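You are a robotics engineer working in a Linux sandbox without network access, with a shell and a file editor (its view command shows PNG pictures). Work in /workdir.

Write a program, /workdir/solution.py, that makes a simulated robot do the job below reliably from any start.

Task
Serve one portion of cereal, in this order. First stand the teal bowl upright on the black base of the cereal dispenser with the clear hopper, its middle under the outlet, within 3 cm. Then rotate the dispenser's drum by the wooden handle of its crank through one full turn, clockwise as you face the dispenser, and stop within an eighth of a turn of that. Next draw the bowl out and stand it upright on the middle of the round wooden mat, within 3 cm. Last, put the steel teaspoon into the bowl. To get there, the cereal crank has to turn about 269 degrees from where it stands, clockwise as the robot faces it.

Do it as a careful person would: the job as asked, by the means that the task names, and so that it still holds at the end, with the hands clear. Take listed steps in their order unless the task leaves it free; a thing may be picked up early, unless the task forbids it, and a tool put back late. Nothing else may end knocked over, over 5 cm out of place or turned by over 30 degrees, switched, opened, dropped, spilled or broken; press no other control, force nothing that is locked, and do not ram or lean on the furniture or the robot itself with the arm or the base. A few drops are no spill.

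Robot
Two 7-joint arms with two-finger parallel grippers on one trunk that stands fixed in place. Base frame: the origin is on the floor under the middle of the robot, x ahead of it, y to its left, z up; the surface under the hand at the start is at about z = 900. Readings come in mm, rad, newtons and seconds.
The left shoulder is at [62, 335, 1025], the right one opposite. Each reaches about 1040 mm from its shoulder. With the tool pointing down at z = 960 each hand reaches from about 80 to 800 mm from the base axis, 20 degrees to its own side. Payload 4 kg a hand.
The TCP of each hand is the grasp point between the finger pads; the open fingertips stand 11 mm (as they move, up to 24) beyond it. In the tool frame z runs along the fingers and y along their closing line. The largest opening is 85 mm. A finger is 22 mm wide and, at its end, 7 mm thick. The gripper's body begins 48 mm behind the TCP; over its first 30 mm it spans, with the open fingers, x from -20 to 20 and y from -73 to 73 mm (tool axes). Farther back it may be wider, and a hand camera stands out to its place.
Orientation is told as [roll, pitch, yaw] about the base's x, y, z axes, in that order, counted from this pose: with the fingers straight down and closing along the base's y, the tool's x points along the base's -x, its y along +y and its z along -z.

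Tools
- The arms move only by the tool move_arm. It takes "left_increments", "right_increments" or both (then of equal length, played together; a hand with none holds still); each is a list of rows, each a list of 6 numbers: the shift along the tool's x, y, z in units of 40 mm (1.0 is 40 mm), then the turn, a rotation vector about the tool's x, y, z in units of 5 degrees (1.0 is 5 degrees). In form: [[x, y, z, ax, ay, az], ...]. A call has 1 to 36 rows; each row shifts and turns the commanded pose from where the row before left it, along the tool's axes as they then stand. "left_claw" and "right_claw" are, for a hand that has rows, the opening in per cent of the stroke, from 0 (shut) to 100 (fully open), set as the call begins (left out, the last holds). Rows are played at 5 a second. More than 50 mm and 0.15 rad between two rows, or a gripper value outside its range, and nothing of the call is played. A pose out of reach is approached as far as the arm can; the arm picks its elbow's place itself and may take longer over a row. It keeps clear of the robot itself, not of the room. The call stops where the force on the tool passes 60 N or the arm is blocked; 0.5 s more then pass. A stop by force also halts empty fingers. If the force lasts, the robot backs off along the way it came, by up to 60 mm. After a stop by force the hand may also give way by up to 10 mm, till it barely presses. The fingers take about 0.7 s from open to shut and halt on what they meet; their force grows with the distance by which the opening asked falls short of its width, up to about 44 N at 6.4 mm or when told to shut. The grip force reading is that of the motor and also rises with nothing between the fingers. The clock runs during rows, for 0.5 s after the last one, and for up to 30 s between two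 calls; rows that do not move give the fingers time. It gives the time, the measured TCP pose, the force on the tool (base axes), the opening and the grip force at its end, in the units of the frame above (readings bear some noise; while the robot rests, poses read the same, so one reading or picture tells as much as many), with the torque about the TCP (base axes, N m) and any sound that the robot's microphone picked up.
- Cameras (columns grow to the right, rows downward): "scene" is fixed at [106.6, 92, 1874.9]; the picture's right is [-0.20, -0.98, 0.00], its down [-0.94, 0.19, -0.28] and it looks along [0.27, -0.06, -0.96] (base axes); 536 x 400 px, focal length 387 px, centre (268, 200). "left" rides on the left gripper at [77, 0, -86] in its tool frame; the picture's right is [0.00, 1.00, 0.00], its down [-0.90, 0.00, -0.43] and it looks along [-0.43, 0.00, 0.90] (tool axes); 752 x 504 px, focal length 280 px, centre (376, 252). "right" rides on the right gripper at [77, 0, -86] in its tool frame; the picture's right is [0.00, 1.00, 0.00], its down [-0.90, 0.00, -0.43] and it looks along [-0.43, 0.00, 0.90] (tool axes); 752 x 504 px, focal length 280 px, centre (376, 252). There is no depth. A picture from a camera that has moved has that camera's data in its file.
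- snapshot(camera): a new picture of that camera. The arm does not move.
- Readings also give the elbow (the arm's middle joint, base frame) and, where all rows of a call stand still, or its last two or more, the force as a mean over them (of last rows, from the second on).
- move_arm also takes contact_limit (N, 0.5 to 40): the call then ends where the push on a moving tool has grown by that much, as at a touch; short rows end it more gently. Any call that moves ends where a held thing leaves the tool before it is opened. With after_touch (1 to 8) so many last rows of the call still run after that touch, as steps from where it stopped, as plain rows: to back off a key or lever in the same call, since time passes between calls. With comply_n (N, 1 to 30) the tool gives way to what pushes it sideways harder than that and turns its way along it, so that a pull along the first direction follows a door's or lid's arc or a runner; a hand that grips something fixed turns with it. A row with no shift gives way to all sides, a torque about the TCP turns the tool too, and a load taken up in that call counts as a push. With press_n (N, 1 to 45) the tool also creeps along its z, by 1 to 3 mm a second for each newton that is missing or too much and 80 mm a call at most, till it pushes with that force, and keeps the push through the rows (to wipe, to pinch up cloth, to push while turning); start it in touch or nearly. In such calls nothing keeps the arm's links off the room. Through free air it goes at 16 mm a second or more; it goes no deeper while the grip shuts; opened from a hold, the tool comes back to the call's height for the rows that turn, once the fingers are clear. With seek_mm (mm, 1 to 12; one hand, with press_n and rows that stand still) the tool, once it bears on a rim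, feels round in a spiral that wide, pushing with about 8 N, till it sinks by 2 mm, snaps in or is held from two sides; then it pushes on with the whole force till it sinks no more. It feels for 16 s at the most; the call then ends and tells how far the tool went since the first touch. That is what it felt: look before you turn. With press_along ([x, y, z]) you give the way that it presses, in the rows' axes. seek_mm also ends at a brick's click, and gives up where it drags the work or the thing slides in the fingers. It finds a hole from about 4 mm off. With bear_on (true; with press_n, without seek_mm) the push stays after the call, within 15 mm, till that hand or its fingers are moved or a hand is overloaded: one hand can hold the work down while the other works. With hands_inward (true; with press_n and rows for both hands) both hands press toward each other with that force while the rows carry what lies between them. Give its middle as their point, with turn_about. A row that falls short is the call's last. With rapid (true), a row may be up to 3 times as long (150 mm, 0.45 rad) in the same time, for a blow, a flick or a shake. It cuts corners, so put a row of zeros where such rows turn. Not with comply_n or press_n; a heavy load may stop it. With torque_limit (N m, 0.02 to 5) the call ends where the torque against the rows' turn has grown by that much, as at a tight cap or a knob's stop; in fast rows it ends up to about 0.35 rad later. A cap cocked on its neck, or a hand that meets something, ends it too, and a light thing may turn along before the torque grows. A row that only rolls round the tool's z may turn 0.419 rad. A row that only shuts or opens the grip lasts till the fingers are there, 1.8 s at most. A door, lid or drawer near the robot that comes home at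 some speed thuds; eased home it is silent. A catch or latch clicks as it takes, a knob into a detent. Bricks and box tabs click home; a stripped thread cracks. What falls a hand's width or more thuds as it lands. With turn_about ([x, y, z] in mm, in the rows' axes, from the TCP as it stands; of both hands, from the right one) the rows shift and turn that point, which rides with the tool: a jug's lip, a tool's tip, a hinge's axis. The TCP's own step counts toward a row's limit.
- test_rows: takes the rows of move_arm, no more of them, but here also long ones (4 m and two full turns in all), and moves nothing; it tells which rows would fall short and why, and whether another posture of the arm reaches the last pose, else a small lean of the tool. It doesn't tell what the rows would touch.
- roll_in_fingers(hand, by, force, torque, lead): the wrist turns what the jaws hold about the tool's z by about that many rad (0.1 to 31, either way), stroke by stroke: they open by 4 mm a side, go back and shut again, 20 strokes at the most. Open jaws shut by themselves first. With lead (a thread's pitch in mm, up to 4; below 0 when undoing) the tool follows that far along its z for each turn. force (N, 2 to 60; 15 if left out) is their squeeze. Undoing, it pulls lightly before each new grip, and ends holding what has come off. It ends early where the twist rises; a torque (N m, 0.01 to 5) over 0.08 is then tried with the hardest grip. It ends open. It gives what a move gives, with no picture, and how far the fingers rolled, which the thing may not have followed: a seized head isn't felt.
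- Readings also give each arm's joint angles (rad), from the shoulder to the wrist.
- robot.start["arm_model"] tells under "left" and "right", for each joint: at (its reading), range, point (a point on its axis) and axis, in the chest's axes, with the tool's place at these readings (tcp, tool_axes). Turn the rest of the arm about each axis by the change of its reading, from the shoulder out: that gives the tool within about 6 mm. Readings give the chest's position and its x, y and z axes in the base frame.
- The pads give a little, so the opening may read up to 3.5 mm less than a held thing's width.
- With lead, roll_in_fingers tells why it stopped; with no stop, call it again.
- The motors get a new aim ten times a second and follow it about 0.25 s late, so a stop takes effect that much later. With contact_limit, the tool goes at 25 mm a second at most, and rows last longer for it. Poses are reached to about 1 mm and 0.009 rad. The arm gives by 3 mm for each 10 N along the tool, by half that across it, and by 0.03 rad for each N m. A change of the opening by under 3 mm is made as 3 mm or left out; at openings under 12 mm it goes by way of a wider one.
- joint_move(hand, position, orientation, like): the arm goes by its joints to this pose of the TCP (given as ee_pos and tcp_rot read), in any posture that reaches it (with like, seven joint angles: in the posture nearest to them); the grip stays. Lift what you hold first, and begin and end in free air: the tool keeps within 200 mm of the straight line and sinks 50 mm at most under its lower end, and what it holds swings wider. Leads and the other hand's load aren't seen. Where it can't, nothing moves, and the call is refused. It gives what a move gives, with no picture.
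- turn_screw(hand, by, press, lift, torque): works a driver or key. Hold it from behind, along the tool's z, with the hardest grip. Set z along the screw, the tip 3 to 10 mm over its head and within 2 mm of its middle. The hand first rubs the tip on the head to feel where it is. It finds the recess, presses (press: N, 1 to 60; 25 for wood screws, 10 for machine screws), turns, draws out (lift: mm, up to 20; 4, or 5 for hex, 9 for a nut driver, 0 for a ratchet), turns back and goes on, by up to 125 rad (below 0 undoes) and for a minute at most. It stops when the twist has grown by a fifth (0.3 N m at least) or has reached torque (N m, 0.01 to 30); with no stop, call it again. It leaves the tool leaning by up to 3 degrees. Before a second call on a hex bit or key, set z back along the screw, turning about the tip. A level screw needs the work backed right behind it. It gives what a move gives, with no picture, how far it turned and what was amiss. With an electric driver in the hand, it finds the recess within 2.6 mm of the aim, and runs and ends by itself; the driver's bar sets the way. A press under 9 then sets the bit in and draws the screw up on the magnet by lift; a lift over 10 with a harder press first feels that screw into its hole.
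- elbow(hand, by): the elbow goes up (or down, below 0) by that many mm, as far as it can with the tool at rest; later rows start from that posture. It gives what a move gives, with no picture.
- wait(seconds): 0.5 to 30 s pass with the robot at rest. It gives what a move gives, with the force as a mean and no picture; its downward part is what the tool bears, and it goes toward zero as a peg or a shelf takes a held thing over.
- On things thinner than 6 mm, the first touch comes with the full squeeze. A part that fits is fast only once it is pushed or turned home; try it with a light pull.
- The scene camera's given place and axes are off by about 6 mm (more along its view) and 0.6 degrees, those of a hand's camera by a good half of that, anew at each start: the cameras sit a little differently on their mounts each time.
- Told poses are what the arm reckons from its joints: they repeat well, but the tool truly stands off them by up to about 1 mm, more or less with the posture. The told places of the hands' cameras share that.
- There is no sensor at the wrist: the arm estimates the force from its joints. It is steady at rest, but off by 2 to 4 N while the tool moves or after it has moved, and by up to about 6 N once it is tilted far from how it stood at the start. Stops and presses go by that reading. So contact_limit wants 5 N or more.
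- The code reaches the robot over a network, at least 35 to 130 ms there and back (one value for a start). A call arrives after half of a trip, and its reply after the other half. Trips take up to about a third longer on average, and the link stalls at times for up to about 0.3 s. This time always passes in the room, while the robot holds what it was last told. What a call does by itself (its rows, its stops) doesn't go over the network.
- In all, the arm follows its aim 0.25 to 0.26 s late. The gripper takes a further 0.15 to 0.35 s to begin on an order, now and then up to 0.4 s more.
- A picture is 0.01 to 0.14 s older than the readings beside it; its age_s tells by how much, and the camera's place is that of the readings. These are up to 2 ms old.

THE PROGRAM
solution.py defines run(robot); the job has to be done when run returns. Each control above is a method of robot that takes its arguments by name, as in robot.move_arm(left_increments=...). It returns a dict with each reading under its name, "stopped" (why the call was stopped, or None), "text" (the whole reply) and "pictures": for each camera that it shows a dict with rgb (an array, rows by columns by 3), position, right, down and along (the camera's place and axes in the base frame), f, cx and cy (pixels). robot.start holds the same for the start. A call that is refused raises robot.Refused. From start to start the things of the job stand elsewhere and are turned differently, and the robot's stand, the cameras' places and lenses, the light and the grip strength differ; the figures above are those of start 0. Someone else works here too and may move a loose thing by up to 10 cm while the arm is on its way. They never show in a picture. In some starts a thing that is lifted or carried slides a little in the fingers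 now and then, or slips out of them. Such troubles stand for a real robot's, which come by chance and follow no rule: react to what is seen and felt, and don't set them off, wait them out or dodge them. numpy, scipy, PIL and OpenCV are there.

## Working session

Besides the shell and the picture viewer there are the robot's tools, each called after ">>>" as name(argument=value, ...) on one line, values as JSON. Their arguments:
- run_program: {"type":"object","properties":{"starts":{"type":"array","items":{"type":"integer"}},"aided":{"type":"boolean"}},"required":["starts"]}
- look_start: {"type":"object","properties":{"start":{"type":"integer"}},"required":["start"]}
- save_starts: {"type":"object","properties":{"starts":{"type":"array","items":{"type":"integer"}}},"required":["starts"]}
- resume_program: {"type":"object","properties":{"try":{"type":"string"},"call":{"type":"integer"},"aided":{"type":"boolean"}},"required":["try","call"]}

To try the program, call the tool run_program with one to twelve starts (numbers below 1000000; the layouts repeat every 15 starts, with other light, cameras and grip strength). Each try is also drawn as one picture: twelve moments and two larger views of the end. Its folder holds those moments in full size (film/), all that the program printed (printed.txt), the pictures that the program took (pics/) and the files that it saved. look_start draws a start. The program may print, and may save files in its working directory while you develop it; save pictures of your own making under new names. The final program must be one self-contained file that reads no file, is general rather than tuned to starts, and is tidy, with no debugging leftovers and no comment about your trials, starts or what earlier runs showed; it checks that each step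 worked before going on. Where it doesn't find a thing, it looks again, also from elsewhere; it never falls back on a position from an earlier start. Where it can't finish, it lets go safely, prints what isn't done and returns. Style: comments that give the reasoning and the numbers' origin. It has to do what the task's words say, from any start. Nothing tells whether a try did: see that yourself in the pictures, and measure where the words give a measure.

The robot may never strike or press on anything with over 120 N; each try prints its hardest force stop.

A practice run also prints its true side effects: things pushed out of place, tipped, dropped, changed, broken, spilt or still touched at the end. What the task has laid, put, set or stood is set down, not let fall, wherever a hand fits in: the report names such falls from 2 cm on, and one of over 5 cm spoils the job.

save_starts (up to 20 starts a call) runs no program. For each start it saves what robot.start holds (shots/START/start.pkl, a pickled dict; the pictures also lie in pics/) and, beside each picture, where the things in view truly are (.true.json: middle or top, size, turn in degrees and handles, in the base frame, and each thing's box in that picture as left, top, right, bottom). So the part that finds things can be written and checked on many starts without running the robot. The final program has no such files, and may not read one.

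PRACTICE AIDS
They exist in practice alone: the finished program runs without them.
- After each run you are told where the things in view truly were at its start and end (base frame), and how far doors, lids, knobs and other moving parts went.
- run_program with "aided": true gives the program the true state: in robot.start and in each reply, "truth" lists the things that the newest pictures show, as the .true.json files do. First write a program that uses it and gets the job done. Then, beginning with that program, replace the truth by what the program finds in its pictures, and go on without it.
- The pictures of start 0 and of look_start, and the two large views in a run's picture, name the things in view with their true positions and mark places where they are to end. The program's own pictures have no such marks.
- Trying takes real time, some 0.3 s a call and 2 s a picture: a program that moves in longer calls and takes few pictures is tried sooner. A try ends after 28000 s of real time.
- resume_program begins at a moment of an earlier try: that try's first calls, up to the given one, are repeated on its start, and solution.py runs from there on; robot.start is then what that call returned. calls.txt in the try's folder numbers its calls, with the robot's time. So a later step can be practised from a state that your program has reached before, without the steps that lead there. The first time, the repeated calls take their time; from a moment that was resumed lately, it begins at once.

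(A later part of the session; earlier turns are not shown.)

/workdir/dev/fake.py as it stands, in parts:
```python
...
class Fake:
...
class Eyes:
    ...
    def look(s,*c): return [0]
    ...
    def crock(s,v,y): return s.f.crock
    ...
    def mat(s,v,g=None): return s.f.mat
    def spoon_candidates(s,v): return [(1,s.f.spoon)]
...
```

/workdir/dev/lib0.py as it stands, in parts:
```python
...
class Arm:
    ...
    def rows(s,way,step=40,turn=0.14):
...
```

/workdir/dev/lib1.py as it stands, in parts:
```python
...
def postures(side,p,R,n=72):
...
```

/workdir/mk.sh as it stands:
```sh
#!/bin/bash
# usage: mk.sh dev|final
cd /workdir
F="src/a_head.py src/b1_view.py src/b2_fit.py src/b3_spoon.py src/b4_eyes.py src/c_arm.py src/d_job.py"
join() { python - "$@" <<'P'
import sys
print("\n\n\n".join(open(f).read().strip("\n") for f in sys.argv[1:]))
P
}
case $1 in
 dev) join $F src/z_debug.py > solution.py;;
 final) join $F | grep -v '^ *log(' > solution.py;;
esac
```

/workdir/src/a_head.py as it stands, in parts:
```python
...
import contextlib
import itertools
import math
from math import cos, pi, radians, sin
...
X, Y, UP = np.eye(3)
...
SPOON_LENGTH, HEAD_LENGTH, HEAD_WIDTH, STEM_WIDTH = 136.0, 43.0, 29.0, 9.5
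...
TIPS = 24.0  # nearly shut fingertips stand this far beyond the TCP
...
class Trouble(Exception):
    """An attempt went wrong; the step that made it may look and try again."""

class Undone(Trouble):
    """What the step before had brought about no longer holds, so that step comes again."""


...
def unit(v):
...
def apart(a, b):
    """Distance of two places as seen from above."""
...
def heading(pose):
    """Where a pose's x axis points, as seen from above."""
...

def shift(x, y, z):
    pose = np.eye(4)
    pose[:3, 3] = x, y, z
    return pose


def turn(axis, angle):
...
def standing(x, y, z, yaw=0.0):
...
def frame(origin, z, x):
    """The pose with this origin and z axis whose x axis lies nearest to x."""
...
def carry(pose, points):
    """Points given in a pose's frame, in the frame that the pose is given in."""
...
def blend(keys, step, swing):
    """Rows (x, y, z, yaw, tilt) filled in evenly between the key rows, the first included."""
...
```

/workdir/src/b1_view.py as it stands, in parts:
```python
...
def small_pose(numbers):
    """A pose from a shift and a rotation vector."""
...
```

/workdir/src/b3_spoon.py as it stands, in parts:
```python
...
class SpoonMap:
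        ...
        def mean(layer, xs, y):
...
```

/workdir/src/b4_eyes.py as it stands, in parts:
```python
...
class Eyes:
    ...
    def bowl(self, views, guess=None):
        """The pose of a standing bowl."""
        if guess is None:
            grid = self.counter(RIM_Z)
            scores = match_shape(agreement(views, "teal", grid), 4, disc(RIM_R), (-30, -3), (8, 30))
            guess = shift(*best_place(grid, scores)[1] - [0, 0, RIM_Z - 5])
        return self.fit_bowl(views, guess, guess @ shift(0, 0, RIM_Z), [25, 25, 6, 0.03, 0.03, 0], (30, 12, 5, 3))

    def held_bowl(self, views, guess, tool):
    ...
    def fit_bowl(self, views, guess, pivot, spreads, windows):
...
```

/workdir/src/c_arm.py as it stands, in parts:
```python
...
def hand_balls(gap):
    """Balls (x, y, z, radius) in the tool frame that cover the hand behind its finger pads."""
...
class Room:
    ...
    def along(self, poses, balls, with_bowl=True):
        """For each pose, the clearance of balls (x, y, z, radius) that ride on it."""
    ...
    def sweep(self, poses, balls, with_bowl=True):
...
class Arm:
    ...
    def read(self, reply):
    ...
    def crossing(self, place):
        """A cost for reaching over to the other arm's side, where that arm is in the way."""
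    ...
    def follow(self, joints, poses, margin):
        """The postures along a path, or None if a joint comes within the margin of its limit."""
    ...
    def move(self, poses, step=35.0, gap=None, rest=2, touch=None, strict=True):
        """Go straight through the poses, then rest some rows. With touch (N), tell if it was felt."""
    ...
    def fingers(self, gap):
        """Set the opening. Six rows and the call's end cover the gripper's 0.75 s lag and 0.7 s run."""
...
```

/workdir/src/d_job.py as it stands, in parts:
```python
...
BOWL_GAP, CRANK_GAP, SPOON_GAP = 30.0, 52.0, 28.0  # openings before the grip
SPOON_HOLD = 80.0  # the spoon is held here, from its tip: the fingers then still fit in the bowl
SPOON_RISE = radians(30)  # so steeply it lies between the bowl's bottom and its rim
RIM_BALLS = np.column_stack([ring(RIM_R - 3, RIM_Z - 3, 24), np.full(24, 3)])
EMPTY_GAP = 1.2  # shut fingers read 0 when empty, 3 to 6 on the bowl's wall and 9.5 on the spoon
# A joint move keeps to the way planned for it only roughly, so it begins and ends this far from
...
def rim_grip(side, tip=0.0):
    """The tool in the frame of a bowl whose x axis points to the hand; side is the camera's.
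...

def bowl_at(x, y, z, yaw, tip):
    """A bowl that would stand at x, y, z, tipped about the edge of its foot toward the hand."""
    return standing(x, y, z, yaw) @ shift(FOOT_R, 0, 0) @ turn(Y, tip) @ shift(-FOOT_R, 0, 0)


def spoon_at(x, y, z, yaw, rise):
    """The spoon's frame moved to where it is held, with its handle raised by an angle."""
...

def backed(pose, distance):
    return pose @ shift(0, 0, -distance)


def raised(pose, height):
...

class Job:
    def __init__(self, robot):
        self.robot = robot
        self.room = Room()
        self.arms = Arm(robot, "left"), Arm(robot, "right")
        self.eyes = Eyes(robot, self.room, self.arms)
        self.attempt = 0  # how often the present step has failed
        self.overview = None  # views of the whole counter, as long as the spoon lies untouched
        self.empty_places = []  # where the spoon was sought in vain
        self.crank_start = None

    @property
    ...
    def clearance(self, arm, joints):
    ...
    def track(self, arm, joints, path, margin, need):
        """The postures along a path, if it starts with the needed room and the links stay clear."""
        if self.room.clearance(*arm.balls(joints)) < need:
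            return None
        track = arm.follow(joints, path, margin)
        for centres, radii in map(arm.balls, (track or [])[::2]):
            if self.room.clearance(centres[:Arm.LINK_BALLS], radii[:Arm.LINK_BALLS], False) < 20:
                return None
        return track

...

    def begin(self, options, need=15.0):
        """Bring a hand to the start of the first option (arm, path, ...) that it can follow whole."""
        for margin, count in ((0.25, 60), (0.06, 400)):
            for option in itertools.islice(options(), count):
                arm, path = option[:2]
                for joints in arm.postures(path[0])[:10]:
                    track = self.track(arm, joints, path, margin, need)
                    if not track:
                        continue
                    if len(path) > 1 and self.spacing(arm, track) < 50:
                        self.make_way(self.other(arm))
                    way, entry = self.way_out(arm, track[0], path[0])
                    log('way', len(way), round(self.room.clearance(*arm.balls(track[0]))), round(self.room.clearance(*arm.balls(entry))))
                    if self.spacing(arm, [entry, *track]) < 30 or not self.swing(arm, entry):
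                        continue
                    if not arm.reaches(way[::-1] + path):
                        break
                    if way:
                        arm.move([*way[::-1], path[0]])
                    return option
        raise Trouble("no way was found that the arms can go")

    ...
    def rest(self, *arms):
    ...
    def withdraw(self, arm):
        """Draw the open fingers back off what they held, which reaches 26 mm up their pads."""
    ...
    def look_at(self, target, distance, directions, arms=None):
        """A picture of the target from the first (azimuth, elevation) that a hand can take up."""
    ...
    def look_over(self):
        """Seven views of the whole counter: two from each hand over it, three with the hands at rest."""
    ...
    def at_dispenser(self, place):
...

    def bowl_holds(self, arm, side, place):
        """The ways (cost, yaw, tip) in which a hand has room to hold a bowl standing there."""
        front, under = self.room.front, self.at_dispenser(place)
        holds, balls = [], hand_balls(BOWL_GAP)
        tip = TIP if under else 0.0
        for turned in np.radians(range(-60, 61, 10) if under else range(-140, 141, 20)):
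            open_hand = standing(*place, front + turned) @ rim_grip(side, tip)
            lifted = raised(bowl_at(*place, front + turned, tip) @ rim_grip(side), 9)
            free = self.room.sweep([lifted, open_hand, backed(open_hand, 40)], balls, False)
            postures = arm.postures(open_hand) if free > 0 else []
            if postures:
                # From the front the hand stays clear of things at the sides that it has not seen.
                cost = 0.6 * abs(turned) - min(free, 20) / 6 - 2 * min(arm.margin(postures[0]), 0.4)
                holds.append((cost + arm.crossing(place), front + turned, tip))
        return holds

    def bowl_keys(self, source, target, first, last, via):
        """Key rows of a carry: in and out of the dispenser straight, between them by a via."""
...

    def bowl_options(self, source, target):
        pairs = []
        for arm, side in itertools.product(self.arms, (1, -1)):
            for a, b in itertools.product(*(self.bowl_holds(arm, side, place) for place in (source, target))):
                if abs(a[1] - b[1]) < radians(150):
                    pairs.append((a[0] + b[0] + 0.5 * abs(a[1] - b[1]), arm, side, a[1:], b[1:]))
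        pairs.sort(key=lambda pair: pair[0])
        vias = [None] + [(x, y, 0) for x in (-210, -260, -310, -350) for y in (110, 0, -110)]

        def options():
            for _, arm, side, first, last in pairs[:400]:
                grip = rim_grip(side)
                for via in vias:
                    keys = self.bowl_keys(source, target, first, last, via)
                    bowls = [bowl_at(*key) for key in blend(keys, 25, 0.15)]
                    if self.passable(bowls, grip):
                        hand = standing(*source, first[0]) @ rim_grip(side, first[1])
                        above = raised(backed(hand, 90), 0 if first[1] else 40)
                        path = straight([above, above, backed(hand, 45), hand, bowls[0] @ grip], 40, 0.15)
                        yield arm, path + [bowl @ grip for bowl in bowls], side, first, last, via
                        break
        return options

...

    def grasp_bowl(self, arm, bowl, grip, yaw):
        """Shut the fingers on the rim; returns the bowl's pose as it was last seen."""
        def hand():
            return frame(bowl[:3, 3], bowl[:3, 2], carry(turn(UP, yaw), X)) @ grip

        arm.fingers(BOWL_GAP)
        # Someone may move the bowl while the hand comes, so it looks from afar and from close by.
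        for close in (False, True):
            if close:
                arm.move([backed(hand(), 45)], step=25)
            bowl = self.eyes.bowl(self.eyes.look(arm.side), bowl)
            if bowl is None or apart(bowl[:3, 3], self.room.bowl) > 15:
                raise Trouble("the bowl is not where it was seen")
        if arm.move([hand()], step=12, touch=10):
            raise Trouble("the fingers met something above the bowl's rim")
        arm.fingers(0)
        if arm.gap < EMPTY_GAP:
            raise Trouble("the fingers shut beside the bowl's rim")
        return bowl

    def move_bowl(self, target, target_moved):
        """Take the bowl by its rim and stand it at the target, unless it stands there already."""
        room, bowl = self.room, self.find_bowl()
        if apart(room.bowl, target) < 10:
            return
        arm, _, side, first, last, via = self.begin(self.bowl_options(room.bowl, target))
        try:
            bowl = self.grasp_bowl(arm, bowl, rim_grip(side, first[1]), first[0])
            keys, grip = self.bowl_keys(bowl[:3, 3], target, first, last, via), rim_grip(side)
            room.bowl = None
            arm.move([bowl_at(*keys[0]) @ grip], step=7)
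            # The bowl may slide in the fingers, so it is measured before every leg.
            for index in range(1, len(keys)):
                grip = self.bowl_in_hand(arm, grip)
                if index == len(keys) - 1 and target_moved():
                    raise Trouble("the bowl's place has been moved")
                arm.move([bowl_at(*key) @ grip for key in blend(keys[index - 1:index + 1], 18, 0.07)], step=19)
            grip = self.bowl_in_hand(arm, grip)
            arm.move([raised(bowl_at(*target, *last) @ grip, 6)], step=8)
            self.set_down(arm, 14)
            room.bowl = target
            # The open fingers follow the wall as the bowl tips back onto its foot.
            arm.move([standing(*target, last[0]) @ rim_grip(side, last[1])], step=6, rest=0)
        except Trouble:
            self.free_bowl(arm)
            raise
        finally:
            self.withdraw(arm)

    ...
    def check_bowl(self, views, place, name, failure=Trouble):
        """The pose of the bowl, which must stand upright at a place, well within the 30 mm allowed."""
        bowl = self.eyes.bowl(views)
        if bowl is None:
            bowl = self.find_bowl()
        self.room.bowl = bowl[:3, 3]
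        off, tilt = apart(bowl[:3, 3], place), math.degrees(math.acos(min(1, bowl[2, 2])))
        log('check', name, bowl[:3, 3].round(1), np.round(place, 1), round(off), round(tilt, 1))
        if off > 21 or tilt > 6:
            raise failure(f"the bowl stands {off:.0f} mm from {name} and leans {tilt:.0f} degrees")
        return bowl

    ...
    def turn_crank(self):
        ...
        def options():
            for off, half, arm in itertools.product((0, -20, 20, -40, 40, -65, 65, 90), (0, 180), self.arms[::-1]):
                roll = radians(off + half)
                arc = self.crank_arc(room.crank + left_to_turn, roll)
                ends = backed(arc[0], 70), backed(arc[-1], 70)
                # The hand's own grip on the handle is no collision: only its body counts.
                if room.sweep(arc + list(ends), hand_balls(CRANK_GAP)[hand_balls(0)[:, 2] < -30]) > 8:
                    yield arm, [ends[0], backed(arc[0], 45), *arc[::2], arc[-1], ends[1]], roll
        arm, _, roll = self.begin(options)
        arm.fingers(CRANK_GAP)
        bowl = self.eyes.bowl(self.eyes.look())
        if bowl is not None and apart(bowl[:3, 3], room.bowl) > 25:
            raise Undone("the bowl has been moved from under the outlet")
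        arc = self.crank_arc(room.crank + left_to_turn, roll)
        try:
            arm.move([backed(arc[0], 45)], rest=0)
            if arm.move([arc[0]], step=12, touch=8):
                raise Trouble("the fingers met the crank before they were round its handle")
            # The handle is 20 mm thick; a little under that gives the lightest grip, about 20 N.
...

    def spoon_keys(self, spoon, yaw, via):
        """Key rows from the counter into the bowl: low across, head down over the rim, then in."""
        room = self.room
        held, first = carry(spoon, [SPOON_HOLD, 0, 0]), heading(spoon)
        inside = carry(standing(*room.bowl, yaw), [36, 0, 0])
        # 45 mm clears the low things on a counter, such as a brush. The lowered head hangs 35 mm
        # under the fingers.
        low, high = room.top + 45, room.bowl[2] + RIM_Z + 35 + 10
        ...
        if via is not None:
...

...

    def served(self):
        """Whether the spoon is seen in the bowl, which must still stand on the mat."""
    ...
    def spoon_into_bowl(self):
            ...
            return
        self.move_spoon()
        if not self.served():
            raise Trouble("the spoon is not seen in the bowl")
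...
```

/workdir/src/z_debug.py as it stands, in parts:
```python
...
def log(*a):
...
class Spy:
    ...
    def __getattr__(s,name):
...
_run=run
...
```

>>> resume_program(try="runs/009_start51", call=158, aided=true)

```text
start 51: the program ran to its end; ended at 339 s after 3 calls; force stops 0; side effects: none; picture: runs/012_start51/film.png
truly, at the start (base frame, mm): cereal bowl middle [576.0, 21.0, 930.0], turned -47.0 degrees; spot under the cereal dispenser top [783.0, -151.0, 912.0], turned -135.0 degrees; cereal crank middle [719.0, -113.0, 1063.0], turned to 91.2 degrees (shut 0.0, open 360.0); trivet middle [711.0, 136.0, 905.0], turned -39.0 degrees; teaspoon middle [517.0, -137.0, 903.0], turned 31.0 degrees; crock spigot middle [508.0, -226.0, 1128.0], turned to 0.0 degrees (shut 0.0, open 70.0); dish brush middle [316.0, -165.0, 920.0], turned 45.0 degrees; water crock middle [600.0, -318.0, 1078.0], turned -135.0 degrees
truly, at the end (base frame, mm): cereal bowl middle [709.0, 139.0, 940.0], turned -27.0 degrees; spot under the cereal dispenser top [783.0, -150.0, 912.0], turned -135.0 degrees; cereal crank middle [733.0, -98.0, 1082.0], turned to 358.6 degrees (shut 0.0, open 360.0); trivet middle [711.0, 136.0, 905.0], turned -39.0 degrees; teaspoon middle [532.0, -190.0, 903.0], turned 27.0 degrees; water cupboard drawer middle [588.0, -132.0, 771.0], slid to 0.0 (shut 0.0, open 406.0); dish brush middle [316.0, -165.0, 920.0], turned 45.0 degrees; crock spigot middle [508.0, -226.0, 1128.0], turned to 0.0 degrees (shut 0.0, open 70.0); water crock middle [600.0, -318.0, 1078.0], turned -135.0 degrees; cereal dispenser middle [796.0, -162.0, 1080.0], turned -135.0 degrees
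truly, parts that move: cereal crank turns from 0 (shut) to 360 (open) degrees: 91.2 at the start, 89.6 to 358.6 on the way, 358.6 at the end; crock spigot turns from 0 (shut) to 70 (open) degrees: 0 at the start, 0 to 0 on the way, 0 at the end; sandwich press switch turns from -7 (shut) to 7 (open) degrees: -7 at the start, -7 to -7 on the way, -7 at the end; water cupboard drawer slides from 0 (shut) to 406 (open) mm: 0 at the start, 0 to 0 on the way, 0 at the end; sandwich press plate turns from 0 (shut) to 100 (open) degrees: -0 at the start, -0 to -0 on the way, -0 at the end; snack cupboard drawer slides from 0 (shut) to 406 (open) mm: 0 at the start, 0 to 0 on the way, 0 at the end
[([532.0, -190.0, 903.0], 27.0, 0)]
0.0 [515.9, -137.7, 934.7] [-0.6, -0.6, -0.2] ight_elbow: [313.0, -244.1, 1350.0]
right joints allow a turn about the tool's z of: [4.014, -3.665]
chest position: [0.1, -0.0, 1024.8]
chest axes: [[1.0, 0.0, 0.0], [0.0, 1.0, 0.0], [0.0, 0.0, 1.0]]
[([532.0, -190.0, 903.0], 27.0, 0)]
```

```bash
cd /workdir; cat solution.py | head; ls runs | tail -4
```

```text
def run(robot):
    def snap():
        r=robot.snapshot(camera='right')
        print([(t['centre'],t['yaw'],t['tilt']) for t in r['truth'] if t['name']=='teaspoon'])
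    snap()
    r=robot.move_arm(right_increments=[[0]*6]*6,right_claw=0); print(r['right_finger_gap'],r['right_ee_pos'],r['right_ft_force'],r['text'][-200:])
    snap()
009_start58
010_start51
011_start51
012_start51
```

```bash
cd /workdir; cp dev/sol_v9.py solution.py; cat > /tmp/sl.py <<'P'
import json,glob,numpy as np
from scipy.spatial.transform import Rotation as R
for f in sorted(glob.glob('/workdir/runs/00[6-9]_*/views.jsonl')):
    out=[];bo=[]
    for l in open(f):
        r=json.loads(l); s=r['state']; T={t['name']:t for t in r['truth'] or []}
        for h in ('left','right'):
            M=R.from_euler('xyz',s[h+'_tcp_rot']).as_matrix()@np.diag([-1,1,-1]); g=s[h+'_finger_gap']
            if 7<g<12 and 'teaspoon' in T:
                t=T['teaspoon']; o=(tuple((M.T@(np.array(t['centre'])-s[h+'_ee_pos'])).round().astype(int).tolist()),t['tilt'],round(np.degrees(np.arccos(-M[2,2]))))
                if o not in out: out.append(o)
            if 1.2<g<7 and 'cereal bowl' in T:
                t=T['cereal bowl']; o=tuple((M.T@(np.array(t['centre'])-s[h+'_ee_pos'])).round().astype(int).tolist())
                if not bo or np.abs(np.subtract(o,bo[-1])).max()>2: bo.append(o)
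    print(f.split('/')[3],out,'|',*[str(b).replace(' ','') for b in bo])
P
python /tmp/sl.py
```

```text
006_start16 [((-6, 0, 22), 0, 0), ((-5, 0, 22), 30, 30)] | (2,-49,55) (-4,50,55)
006_start17 [((-5, 0, 25), 0, 12), ((-5, 0, 26), 1, 12), ((-6, 0, 26), 30, 18)] | (-3,-49,54) (-6,-49,56)
006_start18 [((5, 1, 21), 0, 0), ((5, 1, 22), 0, 0), ((6, 0, 22), 30, 30), ((6, 0, 21), 30, 30)] | (-3,-49,54) (-6,-50,55)
006_start20 [((-6, 0, 22), 0, 0), ((-6, 0, 22), 1, 0), ((-6, -1, 21), 1, 0), ((-7, 0, 22), 30, 30)] | (2,-50,55) (0,-49,61) (2,-50,56) (8,-50,58)
006_start21 [((5, 1, 23), 0, 12), ((6, 0, 23), 31, 42)] | (1,-50,54) (3,-50,57)
006_start22 [] |
006_start23 [((-6, 0, 22), 0, 0), ((-5, 0, 22), 1, 0), ((-5, 0, 22), 29, 30)] | (0,-50,55)
006_start24 [((-6, 0, 22), 0, 0), ((-6, -1, 22), 0, 0), ((-6, 0, 22), 30, 30)] | (0,-50,54) (0,-50,57)
006_start25 [((-5, 0, 22), 1, 0), ((-7, 0, 22), 30, 30)] | (0,-50,55)
006_start26 [] | (1,-50,56)
006_start27 [] |
006_start29 [] |
007_start16 [((-7, 0, 22), 30, 30), ((-7, 0, 21), 30, 30), ((-6, 0, 21), 30, 30), ((9, 0, 22), 29, 29), ((10, 1, 21), 29, 29), ((-5, 0, 21), 30, 30), ((-26, 0, 21), 30, 30), ((-6, 0, 23), 152, 29), ((-7, 1, 22), 153, 29), ((-6, 0, 23), 153, 29), ((10, 0, 22), 154, 27), ((-5, 0, 23), 152, 30), ((-26, 0, 23), 151, 30), ((-6, 1, 22), 153, 29), ((-6, 0, 23), 152, 30)] |
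007_start17 [((-5, -1, 25), 27, 15), ((-6, 0, 25), 27, 15), ((-6, 0, 25), 26, 14), ((-6, 0, 26), 27, 15), ((-25, -1, 29), 30, 18), ((-7, -1, 26), 26, 14), ((8, -1, 22), 25, 13), ((9, -1, 22), 25, 13), ((-7, 0, 25), 26, 14), ((-7, 0, 25), 27, 15), ((-6, 0, 25), 27, 14), ((-6, 0, 26), 26, 14), ((-26, 0, 29), 30, 18), ((-6, -1, 25), 27, 15), ((8, -1, 22), 25, 12), ((9, 0, 22), 25, 12)] |
007_start18 [((5, 1, 21), 30, 30), ((7, 1, 21), 30, 30), ((-9, 1, 22), 30, 30), ((6, 0, 21), 30, 30), ((26, 1, 21), 30, 30), ((8, 1, 21), 30, 30), ((-8, 1, 21), 30, 30), ((6, 1, 21), 30, 30), ((7, 0, 21), 30, 30), ((6, 0, 20), 30, 30), ((7, 0, 20), 30, 30), ((-9, 0, 20), 30, 30), ((28, 0, 21), 30, 30), ((-9, 1, 20), 30, 30)] |
007_start20 [((-7, 0, 21), 30, 30), ((-26, -1, 21), 30, 30), ((-6, 0, 21), 30, 30), ((8, 0, 21), 30, 30), ((-5, 0, 21), 30, 30)] |
007_start24 [((-7, 0, 21), 30, 30), ((-26, -1, 21), 30, 30), ((-5, -1, 21), 30, 30), ((-6, -1, 21), 30, 30), ((-6, 0, 21), 30, 30), ((-5, 0, 21), 30, 30), ((10, -1, 21), 30, 30), ((9, 0, 21), 30, 30), ((-25, -1, 21), 30, 30), ((-4, 0, 21), 30, 30), ((-6, 0, 22), 30, 30), ((10, 0, 21), 30, 30)] |
007_start25 [((9, 0, 21), 30, 30), ((-6, 0, 22), 30, 30), ((-6, -1, 23), 34, 30), ((-5, 0, 23), 34, 30), ((-6, 0, 21), 30, 30), ((9, 0, 22), 30, 30), ((-6, -1, 22), 30, 30), ((-26, 0, 21), 30, 30), ((-5, 0, 22), 30, 30), ((10, 0, 21), 30, 30), ((-5, 0, 21), 30, 30), ((-6, 0, 4), 134, 30), ((-25, 0, 4), 134, 30)] |
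008_start30 [((-6, 0, 21), 0, 0)] | (0,-51,54) (-1,-50,51)
008_start36 [((9, 0, 21), 0, 12)] | (-2,51,54) (-1,51,59)
008_start41 [((-7, 0, 21), 0, 0)] | (-1,50,53) (1,-50,54) (1,-50,61)
008_start44 [((-10, 0, 22), 0, 0)] | (3,-50,53) (0,-50,58) (0,-50,50)
009_start46 [((-8, 1, 22), 0, 0)] | (2,-50,52) (-4,49,55) (-2,49,67)
009_start47 [] | (-4,-50,59) (-7,-49,57)
009_start48 [((7, 0, 22), 0, 0)] | (-1,-50,54)
009_start49 [((9, 0, 22), 0, 12)] | (1,-49,56)
009_start50 [((-8, 0, 21), 0, 0)] | (3,-49,55)
009_start51 [] | (-1,50,55) (3,-51,58)
009_start52 [((-8, -1, 21), 0, 0)] | (0,-50,56) (0,-50,59) (4,-50,53)
009_start53 [((-8, 0, 22), 0, 0), ((-9, -1, 22), 0, 0)] | (0,-50,53)
009_start54 [((8, 0, 20), 0, 0)] | (1,-50,59)
009_start55 [((7, 1, 21), 0, 0)] | (0,-50,58)
009_start57 [((-11, 2, 23), 0, 0)] | (2,-53,50) (6,-52,51)
009_start58 [((10, 0, 22), 1, 12)] | (-1,-50,53)
```

```bash
cd /workdir; cp -r src dev/src_v9; python - <<'P'
p='src/d_job.py'; s=open(p).read()
def rep(a,b,n=1):
    global s
    assert s.count(a)==n,(a,s.count(a)); s=s.replace(a,b)
# ---- bowl that may lean
rep('''def bowl_at(x, y, z, yaw, tip):''','''def rim_hand(bowl, side, yaw, tip):
    """The open hand on the rim where yaw points, so that the bowl is tipped as the fingers shut."""
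    toward = carry(turn(UP, yaw), X)
    still_to_tip = np.clip(tip - bowl[:3, 2] @ toward, 0, tip)
    return frame(bowl[:3, 3], bowl[:3, 2], toward) @ rim_grip(side, still_to_tip)


def bowl_at(x, y, z, yaw, tip):''')
rep('''    def bowl_holds(self, arm, side, place):
        """The ways (cost, yaw, tip) in which a hand has room to hold a bowl standing there."""
        front, under = self.room.front, self.at_dispenser(place)
''','''    def bowl_holds(self, arm, side, bowl):
        """The ways (cost, yaw, tip) in which a hand has room to hold a bowl that stands so."""
        place = bowl[:3, 3]
        front, under = self.room.front, self.at_dispenser(place)
''')
rep('''            open_hand = standing(*place, front + turned) @ rim_grip(side, tip)
''','''            open_hand = rim_hand(bowl, side, front + turned, tip)
''')
rep('''    def bowl_options(self, source, target):
        pairs = []
        for arm, side in itertools.product(self.arms, (1, -1)):
            for a, b in itertools.product(*(self.bowl_holds(arm, side, place) for place in (source, target))):
''','''    def bowl_options(self, source, target):
        pairs = []
        for arm, side in itertools.product(self.arms, (1, -1)):
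            for a, b in itertools.product(*(self.bowl_holds(arm, side, end) for end in (source, shift(*target)))):
''')
rep('''                    keys = self.bowl_keys(source, target, first, last, via)
                    bowls''','''                    keys = self.bowl_keys(source[:3, 3], target, first, last, via)
                    bowls''')
rep('''                        hand = standing(*source, first[0]) @ rim_grip(side, first[1])
''','''                        hand = rim_hand(source, side, *first)
''')
rep('''    def grasp_bowl(self, arm, bowl, grip, yaw):
        """Shut the fingers on the rim; returns the bowl's pose as it was last seen."""
        def hand():
            return frame(bowl[:3, 3], bowl[:3, 2], carry(turn(UP, yaw), X)) @ grip

''','''    def grasp_bowl(self, arm, bowl, side, hold):
        """Shut the fingers on the rim; returns the bowl's pose as it was last seen."""
''')
rep("arm.move([backed(hand(), 45)], step=25)","arm.move([backed(rim_hand(bowl, side, *hold), 45)], step=25)")
rep("if arm.move([hand()], step=12, touch=10):","if arm.move([rim_hand(bowl, side, *hold)], step=12, touch=10):")
rep("self.begin(self.bowl_options(room.bowl, target))","self.begin(self.bowl_options(bowl, target))")
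rep("bowl = self.grasp_bowl(arm, bowl, rim_grip(side, first[1]), first[0])","bowl = self.grasp_bowl(arm, bowl, side, first)")
rep("arm.move([standing(*target, last[0]) @ rim_grip(side, last[1])], step=6, rest=0)","arm.move([rim_hand(shift(*target), side, *last)], step=6, rest=0)")
rep('''off, tilt = apart(bowl[:3, 3], place), math.degrees(math.acos(min(1, bowl[2, 2])))''','''off, tilt = apart(bowl[:3, 3], place), math.degrees(leaning(bowl))''')
rep('''class Job:
''','''class Job:
''')
rep('''        self.empty_places = []  # where the spoon was sought in vain
''','''        self.empty_places = []  # where the spoon was sought in vain
        self.slipped = None  # where the spoon last slipped out of the fingers
''')
rep('''        raise Trouble("no way was found that the arms can go")''','''        raise NoWay("no way was found that the arms can go")''')
rep('''EMPTY_GAP =''','''SPOON_BALLS = np.array([[x - SPOON_HOLD, 0, 3, 3] for x in np.linspace(0, SPOON_LENGTH, 5)])
EMPTY_GAP =''')
rep('''def backed(pose, distance):''','''def spoon_key(spoon):
    """The numbers for spoon_at that give a spoon's pose."""
    return np.array([*carry(spoon, [SPOON_HOLD, 0, 0]), heading(spoon), math.asin(spoon[2, 0])])


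def spoon_grip(side, lean, hold):
    """The tool in the frame of spoon_at, leaning along the spoon; side is the camera's.

    The lower corner of the 22 mm wide fingertips comes level with the spoon's underside.
    """
    return shift(hold - SPOON_HOLD, 0, 11 * abs(sin(lean))) @ turn(Y, lean) @ frame((0, 0, TIPS), -UP, side * X)


def backed(pose, distance):''')
a=s.index('    def spoon_keys(self'); b=s.index('    def served(self):')
s=s[:a]+'''    def spoon_grips(self, spoon, holds, leans):
        """The ways (clearance, arm, grip, lean, approach) in which a hand can take the spoon."""
        for hold, side, lean in itertools.product(holds, (1, -1), np.radians(leans)):
            grip = spoon_grip(side, lean, hold)
            hand = spoon_at(*spoon_key(spoon)) @ grip
            approach = [backed(raised(hand, 50), 60), raised(hand, 50)]
            free = self.room.sweep([*approach, hand], hand_balls(SPOON_GAP))
            for arm in self.arms if free > 3 else ():
                if arm.postures(hand) and arm.postures(approach[0]):
                    yield free, arm, grip, lean, approach

    def serving_keys(self, spoon, yaw, via):
        """Key rows from the counter into the bowl: low across, level over the rim, then head down."""
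        room, start = self.room, spoon_key(spoon)
        inside = carry(standing(*room.bowl, yaw), [36, 0, 0])[:2]
        # 45 mm clears the low things on a counter, such as a brush.
        low, high = room.top + 45, room.mat[2] + RIM_Z + 12
        keys = [start, [*start[:2], low, start[3], 0]]
        if via is not None:
            keys.append([*carry(room.dispenser, via)[:2], low, start[3], 0])
        near = room.bowl[:2] + (RIM_R + SPOON_HOLD + 15) * unit(keys[-1][:2] - room.bowl[:2])
        # In the end the head is on the cereal, 12 mm over the bottom, and the handle just over the rim.
        return keys + [[*near, low, yaw, 0], [*near, high, yaw, 0], [*inside, high, yaw, 0],
                       [*inside, room.mat[2] + 46, yaw, SPOON_RISE]]

    def serving_options(self, spoon):
        room, first = self.room, heading(spoon)
        choices, balls = [], hand_balls(SPOON_GAP)
        for at_spoon, arm, grip, lean, approach in self.spoon_grips(spoon, [SPOON_HOLD], [0, 12, -12, 24, -24, 36, -36]):
            for yaw in first + np.radians(range(-240, 241, 30)):
                ends = [spoon_at(*key) @ grip for key in self.serving_keys(spoon, yaw, None)[-2:]]
                at_bowl = room.sweep(ends, balls, False)
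                if at_bowl > 10 and arm.postures(ends[1]):
                    cost = (0.4 * abs(yaw - first) + 5 * abs(lean) + 2 * (1 + ends[1][2, 2])
                            - min(at_spoon, 25) / 6 - min(at_bowl, 40) / 20
                            + arm.crossing(room.bowl) + arm.crossing(spoon[:3, 3]))
                    choices.append((cost, arm, grip, approach, yaw, min(at_spoon, at_bowl)))
        choices.sort(key=lambda choice: choice[0])
        y = carry(np.linalg.inv(room.dispenser) @ spoon, [SPOON_HOLD, 0, 0])[1]
        vias = [None] + [(x, share * y, 0) for x in (-220, -280, -340) for share in (1, 0.5)]

        def options():
            for _, arm, grip, approach, yaw, at_ends in choices:
                for via in vias:
                    keys = self.serving_keys(spoon, yaw, via)
                    path = [spoon_at(*key) @ grip for key in blend(keys, 35, 0.2)]
                    # The way leads over bare counter, where a spoon that slips can be taken up again.
                    below = [spoon_at(x, y, room.top + 9, turned, 0) for x, y, _, turned, _ in blend(keys[:-3], 35, 0.2)]
                    if room.sweep(path, balls, False) > min(20, at_ends - 3) and room.sweep(below, SPOON_BALLS) > 8:
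                        yield arm, approach + path, grip, functools.partial(self.serving_keys, yaw=yaw, via=via)
                        break
        return options

    def clearing_options(self, spoon):
        """Ways to take a spoon that lies awkwardly, anywhere by its handle, and lay it in the open."""
        room, start, balls = self.room, spoon_key(spoon), hand_balls(SPOON_GAP)
        lift = [0, 0, 15, 0, 0]
        ways = []
        # The counter before the dispenser is bare: the bowl has come and gone there.
        for x, y in itertools.product((-200, -250, -290), (-100, -50, 0, 50, 100)):
            end = np.array([*carry(room.dispenser, [x, y, 0]), start[3], 0])
            keys = [start, start + lift, [*end[:2], *(start + lift)[2:]], end + lift, end]
            free = room.along([raised(spoon_at(*key), 60) for key in np.linspace(start, end, 12)],
                              SPOON_BALLS + [0, 0, -10, 0])
            ways.append((free.mean() + free[-1] - apart(start, end) / 20, keys))
        ways.sort(key=lambda way: -way[0])
        grips = sorted(self.spoon_grips(spoon, (80, 115, 55), (0, 20, -20, 40, -40, 55, -55)), key=lambda grip: (
            3 * abs(grip[3]) - min(grip[0], 25) / 6 + grip[1].crossing(start)))

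        def options():
            for at_spoon, arm, grip, _, approach in grips:
                for _, keys in ways[:6]:
                    path = [spoon_at(*key) @ grip for key in blend(keys, 25, 0.2)]
                    if room.sweep(path, balls) > min(15, at_spoon - 2):
                        yield arm, approach + path, grip, keys
                        break
        return options

    def find_spoon(self):
        """The spoon's likeliest pose; a place where it was sought in vain counts for less."""
        views, self.overview = self.overview or self.look_over(), None
        candidates = [(score * 0.6 ** sum(apart(pose[:3, 3], place) < 30 for place in self.empty_places), pose)
                      for score, pose in self.eyes.spoon_candidates(views)]
        log('candidates', *[(round(float(score), 2), carry(pose, [74, 0, 0])[:2].round().tolist()) for score, pose in candidates[:3]])
        score, spoon = max(candidates, key=lambda candidate: candidate[0])
        # The spoon scores 0.8 to 1.5, chance patterns mostly under 0.7; a close look will tell.
        if score < 0.45:
            raise Trouble("the spoon is nowhere to be seen")
        return spoon

    def aim_at_spoon(self, arm, planned, grip):
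        """Look at the spoon from afar and from close by; returns its pose."""
        spoon, views = planned, []
        for close in (False, True):
            if close:
                arm.move([raised(spoon_at(*spoon_key(spoon)) @ grip, 50)], step=25)
            views += self.eyes.look(arm.side)
            spoon = self.eyes.spoon(views, spoon)
            if spoon is None or apart(spoon[:3, 3], planned[:3, 3]) > 20:
                self.empty_places.append(planned[:3, 3])
                raise Trouble("the spoon is not where it was seen")
        return spoon

    def grasp_spoon(self, arm, hand):
        arm.move([raised(hand, 50)], step=25, rest=0)
        arm.move([raised(hand, 9)], step=15)
        arm.move([raised(hand, -7)], step=1.5, rest=0, touch=5)
        log('touch', arm.pose[2, 3] - hand[2, 3])
        # The handle is only 2 to 3 mm thick, so the fingertips must stay down on the counter as they
        # shut. The arm's give turns 1.2 mm into about 4 N.
        arm.move([raised(arm.pose, -1.2)], rest=1)
        arm.fingers(0)
        if abs(arm.gap - STEM_WIDTH) > 4:
            raise Trouble("the fingers did not shut on the spoon's handle")

    def move_spoon(self, arm, grip, keys):
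        """Take the spoon at the first key row, and lay it down at the last or where it touches."""
        passed = []

        def go(keys, step, swing, touch=None):
            poses = [spoon_at(*key) @ grip for key in blend(keys, step, swing)]
            passed.extend(poses)
            arm.move(poses, touch=touch)

        try:
            self.grasp_spoon(arm, spoon_at(*keys[0]) @ grip)
            go(keys[:2], 8, 0.1)
            go(keys[1:-3], 25, 0.12)
            bowl = self.eyes.bowl(self.eyes.look())
            if bowl is not None and apart(bowl[:3, 3], self.room.bowl) > 25:
                raise Undone("the bowl has been moved from the mat")
            go(keys[-4:-1], 25, 0.12)
            go(keys[-2:], 4, 0.07, touch=6)
        except Trouble:
            if passed and arm.gap > EMPTY_GAP:  # still held: lay it back the way it came
                nearest = np.argmin([np.linalg.norm(pose - arm.pose) for pose in passed])
                arm.move(passed[nearest::-1], touch=10)
            elif passed:
                self.slipped = arm.pose @ np.linalg.inv(grip)
            raise
        finally:
            arm.fingers(20)
            self.withdraw(arm)

    def serve_spoon(self, planned):
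        arm, _, grip, keys = self.begin(self.serving_options(planned))
        arm.fingers(SPOON_GAP)
        self.move_spoon(arm, grip, keys(self.aim_at_spoon(arm, planned, grip)))

    def clear_spoon(self, spoon):
        """Lay the spoon in the open; returns its new pose."""
        arm, _, grip, keys = self.begin(self.clearing_options(spoon))
        arm.fingers(SPOON_GAP)
        self.move_spoon(arm, grip, keys)
        return spoon_at(*keys[-1]) @ shift(-SPOON_HOLD, 0, 0)

'''+s[b:]
rep('''        self.move_spoon()
''','''        spoon = self.find_spoon()
        try:
            self.serve_spoon(spoon)
        except NoWay:
            self.serve_spoon(self.clear_spoon(spoon))
''')
open(p,'w').write(s)

p='src/a_head.py'; s=open(p).read()
rep('''class Undone(Trouble):''','''class NoWay(Trouble):
    """No arm can go where it should."""


class Undone(Trouble):''')
rep('''import itertools
''','''import functools
import itertools
''')
rep('''def shift(x, y, z):''','''def leaning(pose):
    """The angle of a pose's z axis from upright."""
    return math.acos(min(1, pose[2, 2]))


def shift(x, y, z):''')
open(p,'w').write(s)

p='src/b4_eyes.py'; s=open(p).read()
rep('''        """The pose of a standing bowl."""
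''','''        """The pose of a bowl that stands upright or, having slipped onto an edge, leans."""
''')
rep('''        return self.fit_bowl(views, guess, guess @ shift(0, 0, RIM_Z), [25, 25, 6, 0.03, 0.03, 0], (30, 12, 5, 3))
''','''        rim = guess @ shift(0, 0, RIM_Z)
        bowl = self.fit_bowl(views, guess, rim, [25, 25, 6, 0.2, 0.2, 0], (30, 12, 5, 3))
        if bowl is not None and leaning(bowl) > radians(8):
            return bowl
        # Held near upright, the fit is surer where much of the rim is hidden.
        rim = shift(*rim[:3, 3])
        return self.fit_bowl(views, rim @ shift(0, 0, -RIM_Z), rim, [25, 25, 6, 0.03, 0.03, 0], (30, 12, 5, 3))
''')
open(p,'w').write(s)
P
./mk.sh dev; (python dev/fake.py 0 1 2 3 4 5 6 7 > /tmp/a.txt 2>&1 &  python dev/fake.py 8 9 10 11 12 13 14 > /tmp/b.txt 2>&1; wait); cat /tmp/a.txt /tmp/b.txt | paste - - | cut -c1-150
```

```text
== 0 Done.	   4 s 68 swings [44, 45, 45, 45] ['4 39 66', '6 32 63', '4 36 65', '1 45 61']
== 1 Done.	   7 s 106 swings [38, 44, 45, 47] ['7 26 44', '12 32 38', '3 31 64']
== 2 Done.	   5 s 87 swings [49, 50, 59, 65] ['2 32 62', '4 31 61']
== 3 Done.	   4 s 77 swings [50, 51, 63, 64] ['2 32 62', '4 13 68', '4 13 68', '4 12 68', '4 13 68', '3 31 67', '2 42 72']
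== 4 Done.	   4 s 87 swings [49, 50, 51, 61] ['2 32 62', '4 13 68', '7 35 67']
== 5 Done.	   11 s 104 swings [47, 48, 52, 56] ['6 51 57', '12 32 57', '12 32 57', '12 32 57', '4 31 63']
== 6 Done.	   5 s 90 swings [44, 47, 48, 50] ['2 32 62', '3 36 61', '6 5 60']
== 7 Done.	   5 s 102 swings [41, 41, 44, 45] ['2 32 62', '4 13 68']
== 8 Done.	   5 s 102 swings [43, 43, 48, 53] ['2 32 62', '2 36 60']
== 9 Done.	   5 s 110 swings [41, 42, 43, 46] ['2 32 62', '3 31 66']
== 10 Done.	   12 s 107 swings [40, 42, 48, 53] ['2 32 61', '3 31 67']
== 11 Done.	   5 s 87 swings [42, 42, 42, 42] ['2 32 62', '2 36 60']
== 12 Done.	   4 s 71 swings [48, 49, 53, 58] ['2 32 62', '2 36 60']
== 13 Done.	   4 s 78 swings [49, 49, 51, 57] ['2 32 62', '5 31 64', '1 55 70']
== 14 Done.	   8 s 68 swings [56, 58, 58, 59] ['2 32 62', '4 18 65', '3 29 74']
```

```bash
cd /workdir; python - <<'P'
p='src/d_job.py'; s=open(p).read()
def rep(a,b,n=1):
    global s
    assert s.count(a)==n,(a,s.count(a)); s=s.replace(a,b)
rep('''        if self.room.clearance(*arm.balls(joints)) < need:
            return None
        track = arm.follow(joints, path, margin)
        for centres, radii in map(arm.balls, (track or [])[::2]):
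''','''        track = arm.follow(joints, path, margin)
        if not track or self.room.clearance(*arm.balls(track[0])) < need:
            return None
        for centres, radii in map(arm.balls, track[::2]):
''')
rep('''    def begin(self, options, need=15.0):
        """Bring a hand to the start of the first option (arm, path, ...) that it can follow whole."""
''','''    def begin(self, options, gap=None, need=3.0):
        """Bring a hand to the start of the first option (arm, path, ...) that it can follow whole.

        It comes with its fingers at the gap, and has the needed room there.
        """
''')
rep('''                    if way:
                        arm.move(''','''                    if gap:
                        arm.fingers(gap)
                    if way:
                        arm.move(''')
rep('''        arm.fingers(BOWL_GAP)
        # Someone may move''','''        # Someone may move''')
rep("self.begin(self.bowl_options(bowl, target))","self.begin(self.bowl_options(bowl, target), BOWL_GAP)")
rep('''        arm, _, roll = self.begin(options)
        arm.fingers(CRANK_GAP)
''','''        arm, _, roll = self.begin(options, CRANK_GAP)
''')
rep('''self.begin(self.serving_options(planned))
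        arm.fingers(SPOON_GAP)
''','''self.begin(self.serving_options(planned), SPOON_GAP)
''')
rep('''self.begin(self.clearing_options(spoon))
        arm.fingers(SPOON_GAP)
''','''self.begin(self.clearing_options(spoon), SPOON_GAP)
''')
rep('''        return keys + [[*near, low, yaw, 0], [*near, high, yaw, 0], [*inside, high, yaw, 0],
                       [*inside, room.mat[2] + 46, yaw, SPOON_RISE]]
''','''        return keys + [[*near, low, yaw, 0], [*near, high, yaw, 0], [*inside, high, yaw, 0],
                       *([*inside, room.mat[2] + z, yaw, SPOON_RISE] for z in (56, 46))]
''')
rep('''for key in self.serving_keys(spoon, yaw, None)[-2:]]''','''for key in self.serving_keys(spoon, yaw, None)[-3::2]]''')
rep("blend(keys[:-3], 35, 0.2)]","blend(keys[:-4], 35, 0.2)]")
rep('''        passed = []

''','''        passed, pause = [], max(1, len(keys) - 5)  # it looks at the bowl before it goes over the rim

''')
rep("go(keys[1:-3], 25, 0.12)","go(keys[1:pause + 1], 25, 0.12)")
rep("go(keys[-4:-1], 25, 0.12)","go(keys[pause:-1], 25, 0.1)")
rep("go(keys[-2:], 4, 0.07, touch=6)","go(keys[-2:], 3, 0.1, touch=6)")
open(p,'w').write(s)
P
./mk.sh dev; (python dev/fake.py 0 1 2 3 4 5 6 7 > /tmp/a.txt 2>&1 &  python dev/fake.py 8 9 10 11 12 13 14 > /tmp/b.txt 2>&1; wait); cat /tmp/a.txt /tmp/b.txt | paste - - | cut -c1-150
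cat > /tmp/dbg3.py <<'P'
import sys,os
ns=list(map(int,sys.argv[1:])); sys.argv=['x']
exec(open('/workdir/dev/fake.py').read())
for n in ns:
    f=Fake(n); f.bowl=f.mat.copy(); f.crank=0.; job=Job(Spy(f)); job.room.__dict__.update(f.room().__dict__); job.room.mat=f.mat; job.rest()
    cy=carry(np.linalg.inv(f.disp),f.crock[:3,3])
    def feas(sp):
        for tag,o in (('+',job.serving_options),('c',job.clearing_options)):
            for arm,path,*_ in itertools.islice(o(sp)(),25):
                if any(job.track(arm,q,path,0.06,3) for q in arm.postures(path[0])[:4]): return tag
        return '.'
    t=time.time()
    print(n,'crock',*[''.join(feas(f.disp@standing(cy[0]+x,cy[1]+y,0,radians(yaw))@shift(-80,0,0)) for yaw in (60,90,120,270)) for x in (-140,-170) for y in (-40,0,60)],flush=True)
    away=math.atan2(*(carry(f.disp,[-230,0,0])-f.mat)[1::-1])
    B=standing(*f.mat[:2],900,away)
    print(n,'bowl',*[''.join(feas(B@standing(r,0,0,radians(yaw))@shift(-80,0,0)) for yaw in (0,30,-30,90,-90)) for r in (85,110,140)],
       'lean',''.join(feas(B@standing(r,0,0,radians(yaw))@turn(Y,radians(30))@shift(-136,0,0)) for r in (170,185) for yaw in (0,25,-25)),round(time.time()-t),flush=True)
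P
(timeout 500 python /tmp/dbg3.py 6 0 > /tmp/a.txt 2>&1 & timeout 500 python /tmp/dbg3.py 14 3 > /tmp/b.txt 2>&1; wait); cat /tmp/a.txt /tmp/b.txt
```

```text
== 0 Done.	   4 s 68 swings [44, 45, 45, 45] ['4 39 66', '6 32 63', '4 36 65', '1 45 61']
== 1 Done.	   8 s 106 swings [38, 44, 45, 47] ['7 26 44', '12 32 38', '3 31 64']
== 2 Done.	   5 s 87 swings [49, 50, 59, 65] ['2 32 62', '4 31 61']
== 3 Done.	   5 s 77 swings [50, 51, 63, 64] ['2 32 62', '4 13 68', '4 13 68', '4 13 68', '4 13 68', '4 12 68', '4 13 68', '4 13 68', '4 13 68', '3 31
== 4 Done.	   5 s 87 swings [49, 50, 51, 61] ['2 32 62', '4 13 68', '7 35 67']
== 5 Done.	   12 s 104 swings [47, 48, 52, 56] ['6 51 57', '12 32 57', '12 32 57', '12 32 57', '4 31 63']
== 6 Done.	   4 s 85 swings [44, 45, 47, 50] ['2 32 62', '3 36 61', '4 5 65']
== 7 Done.	   5 s 102 swings [41, 41, 44, 45] ['2 32 62', '4 13 68']
== 8 Done.	   5 s 102 swings [43, 43, 48, 53] ['2 32 62', '2 36 60']
== 9 Done.	   5 s 110 swings [41, 42, 43, 46] ['2 32 62', '3 31 66']
== 10 Done.	   13 s 107 swings [40, 42, 48, 53] ['2 32 61', '3 31 67']
== 11 Done.	   5 s 87 swings [42, 42, 42, 42] ['2 32 62', '2 36 60']
== 12 Done.	   4 s 71 swings [48, 49, 53, 58] ['2 32 62', '2 36 60']
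== 13 Done.	   5 s 76 swings [49, 49, 49, 51] ['2 32 62', '5 31 64', '1 55 70', '9 38 56']
== 14 Done.	   8 s 68 swings [56, 58, 58, 59] ['2 32 62', '4 18 65', '3 29 74']
6 crock +.c. c.c. ..c. ++cc +c+c cc+.
6 bowl ccc.c ccccc ccc++ lean cccc++ 21
0 crock +.c. ..c. .ccc ++c+ +c+c .+++
0 bowl ccc.. ccccc ccc++ lean cccc++ 56
14 crock +ccc c.c. ..c. ++cc +c+c c+++
14 bowl ccc.c ccccc ccc++ lean cccc++ 36
3 crock +.c. ..c. .ccc ++c+ +c+c c+++
3 bowl ccc.c ccccc ccc++ lean cccc++ 53
```

```bash
cd /workdir; python - <<'P'
p='src/d_job.py'; s=open(p).read()
def rep(a,b,n=1):
    global s
    assert s.count(a)==n,(a,s.count(a)); s=s.replace(a,b)
rep('''    def spoon_grips(self, spoon, holds, leans):
        """The ways (clearance, arm, grip, lean, approach) in which a hand can take the spoon."""''','''    def spoon_grips(self, spoon, holds, leans, height):
        """The ways (clearance, arm, grip, lean, approach) to take the spoon from a height above it."""''')
rep("approach = [backed(raised(hand, 50), 60), raised(hand, 50)]","approach = [backed(raised(hand, height), 60), raised(hand, height)]")
rep("[SPOON_HOLD], [0, 12, -12, 24, -24, 36, -36])","[SPOON_HOLD], range(-36, 37, 12), 50)")
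rep("(0, 20, -20, 40, -40, 55, -55))","(0, 20, -20, 40, -40, 55, -55), 9)")
rep('''        arm.move([raised(hand, 50)], step=25, rest=0)
''','')
open(p,'w').write(s)
P
cat > src/z_exp.py <<'P'
# ---- experiment: lets things slip on purpose
class Inject(Spy):
    def __init__(s,r,bowls,spoons):
        Spy.__init__(s,r); s.T={}; s.bowls,s.spoons=bowls,spoons; log('PLAN',bowls,spoons)
    def snapshot(s,**k):
        r=Spy.__getattr__(s,'snapshot')(**k)
        for t in r.get('truth') or []: s.T[t['name']]=t
        return r
    def move_arm(s,**k):
        call=Spy.__getattr__(s,'move_arm'); h='left' if 'left_increments' in k else 'right'; key=h+'_increments'
        job=s.job; arm=job.arms[h=='right']; room=job.room; rows=k[key]; names=[sys._getframe(i).f_code.co_name for i in (2,3,4)]
        P=[arm.pose]
        for r in rows: P.append(P[-1]@small_pose([*np.multiply(r[:3],40),*np.radians(r[3:])*5]))
        f=None
        if names[0]=='move_bowl' and 1.2<arm.gap<8 and s.bowls and room.bowl is None:
            kind,step,v=s.bowls[0]; y=np.sign(arm.pose[2,1])*-50
            if step==names[1]:
                f=[(carry(np.linalg.inv(room.dispenser)@p,[0,y,55])[0] if kind=='base' else apart(carry(p,[0,y,55]),room.mat))-v for p in P]; q=s.bowls
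        if names[0]=='go' and names[2]=='serve_spoon' and 6<arm.gap<14 and s.spoons:
            f=[apart(carry(p,[0,0,24]),room.bowl)-s.spoons[0] for p in P]; q=s.spoons
        for i in range(len(rows) if f else 0):
            if f[i]*f[i+1]<0:
                log('INJECT',q.pop(0)); t=f[i]/(f[i]-f[i+1]); Z=[[0.]*6]
                call(**{key:rows[:i]+[[a*t for a in rows[i]]]})
                if q is s.bowls:
                    call(**{key:Z*6,h+'_claw':55}); call(**{key:[[0,0,-.5,0,0,0]]*2+Z}); r=call(**{key:Z*6,h+'_claw':0})
                else:
                    call(**{key:Z*4,h+'_claw':30}); call(**{key:[[0,0,-.4,0,0,0]]+Z}); r=call(**{key:Z*6,h+'_claw':0})
                return dict(r,stopped='injected slip')
        return call(**k)
def true_spoon(T):
    t=T['teaspoon']; lo,hi=t['foot_top_z']; pitch=math.asin(np.clip((hi-lo-6)/128,0,1)) if t['tilt']>1 else 0
    P=standing(*t['centre'],radians(t['yaw']+180)); b=T['cereal bowl']['centre']
    if apart(carry(P,[50,0,0]),b)<apart(carry(P,[-50,0,0]),b): pitch=-pitch
    return P@turn(Y,pitch)@shift(-74,0,-3)
TRUTH_SPOON=True
_Job=Job
class Job(_Job):
    def __init__(s,robot): _Job.__init__(s,robot); robot.job=s
    if TRUTH_SPOON:
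        def find_spoon(s):
            if s.slipped is None: return _Job.find_spoon(s)
            try: _Job.find_spoon(s)
            except Trouble: pass
            room=s.room; away=math.atan2(*(s.slipped[:3,3]-room.bowl)[1::-1]); target=carry(standing(*room.bowl,away),[100,0,10])
            log('CLOSE')
            for t in (1,-1):
                s.look_at(target,250,[(away+t*radians(a),radians(e)) for e in (60,70,50) for a in (50,75,25)])
            s.rest(); log('TRUE',s.robot.T['teaspoon'],s.robot.T['cereal bowl']['centre'])
            return true_spoon(s.robot.T)
        def served(s):
            r=_Job.served(s); t=s.robot.T['teaspoon']; log('SERVED',r,t,s.robot.T['cereal bowl']['centre'])
            return apart(t['centre'],s.robot.T['cereal bowl']['centre'])<55 and 908<t['foot_top_z'][0]<940
def run(robot):
    g=np.random.default_rng(int(abs(sum(robot.start['left_ee_pos'])+robot.start['pictures']['scene']['rgb'].mean()*100)*10))
    bowls=[('base',['bowl_under_outlet','bowl_onto_mat'][int(g.integers(2))],round(g.uniform(-132,-95))),('mat','bowl_onto_mat',round(g.uniform(72,115)))]
    spoons=[round(d) for d in (g.uniform(135,165),g.uniform(110,135),g.uniform(90,110),g.uniform(70,90),g.uniform(40,70))]
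    _run(Inject(robot,bowls,spoons))
P
cat >> mk.sh <<'P'
[ $1 = exp ] && join $F src/z_debug.py src/z_exp.py > solution.py; true
P
./mk.sh dev; (timeout 500 python /tmp/dbg3.py 6 > /tmp/a.txt 2>&1 & timeout 500 python /tmp/dbg3.py 14 > /tmp/b.txt 2>&1; wait); cat /tmp/a.txt /tmp/b.txt; ./mk.sh exp; python -c "
import ast;ast.parse(open('solution.py').read())"; python -m pyflakes solution.py 2>&1 | head
```

```text
6 crock +.c. c.c. ..c. ++cc +.+c cc+c
6 bowl ccc.c ccccc ccc++ lean cccc++ 21
14 crock +ccc c.c. ..c. ++cc +c+c c+++
14 bowl ccc.c ccccc ccc++ lean cccc++ 35
python3.13: No module named pyflakes
```

```bash
cd /workdir; sed -i 's/np.sign(arm.pose\[2,1\])\*-50/np.sign(arm.pose[2,1])*50/' src/z_exp.py; ./mk.sh exp
```

```text
(no output)
```

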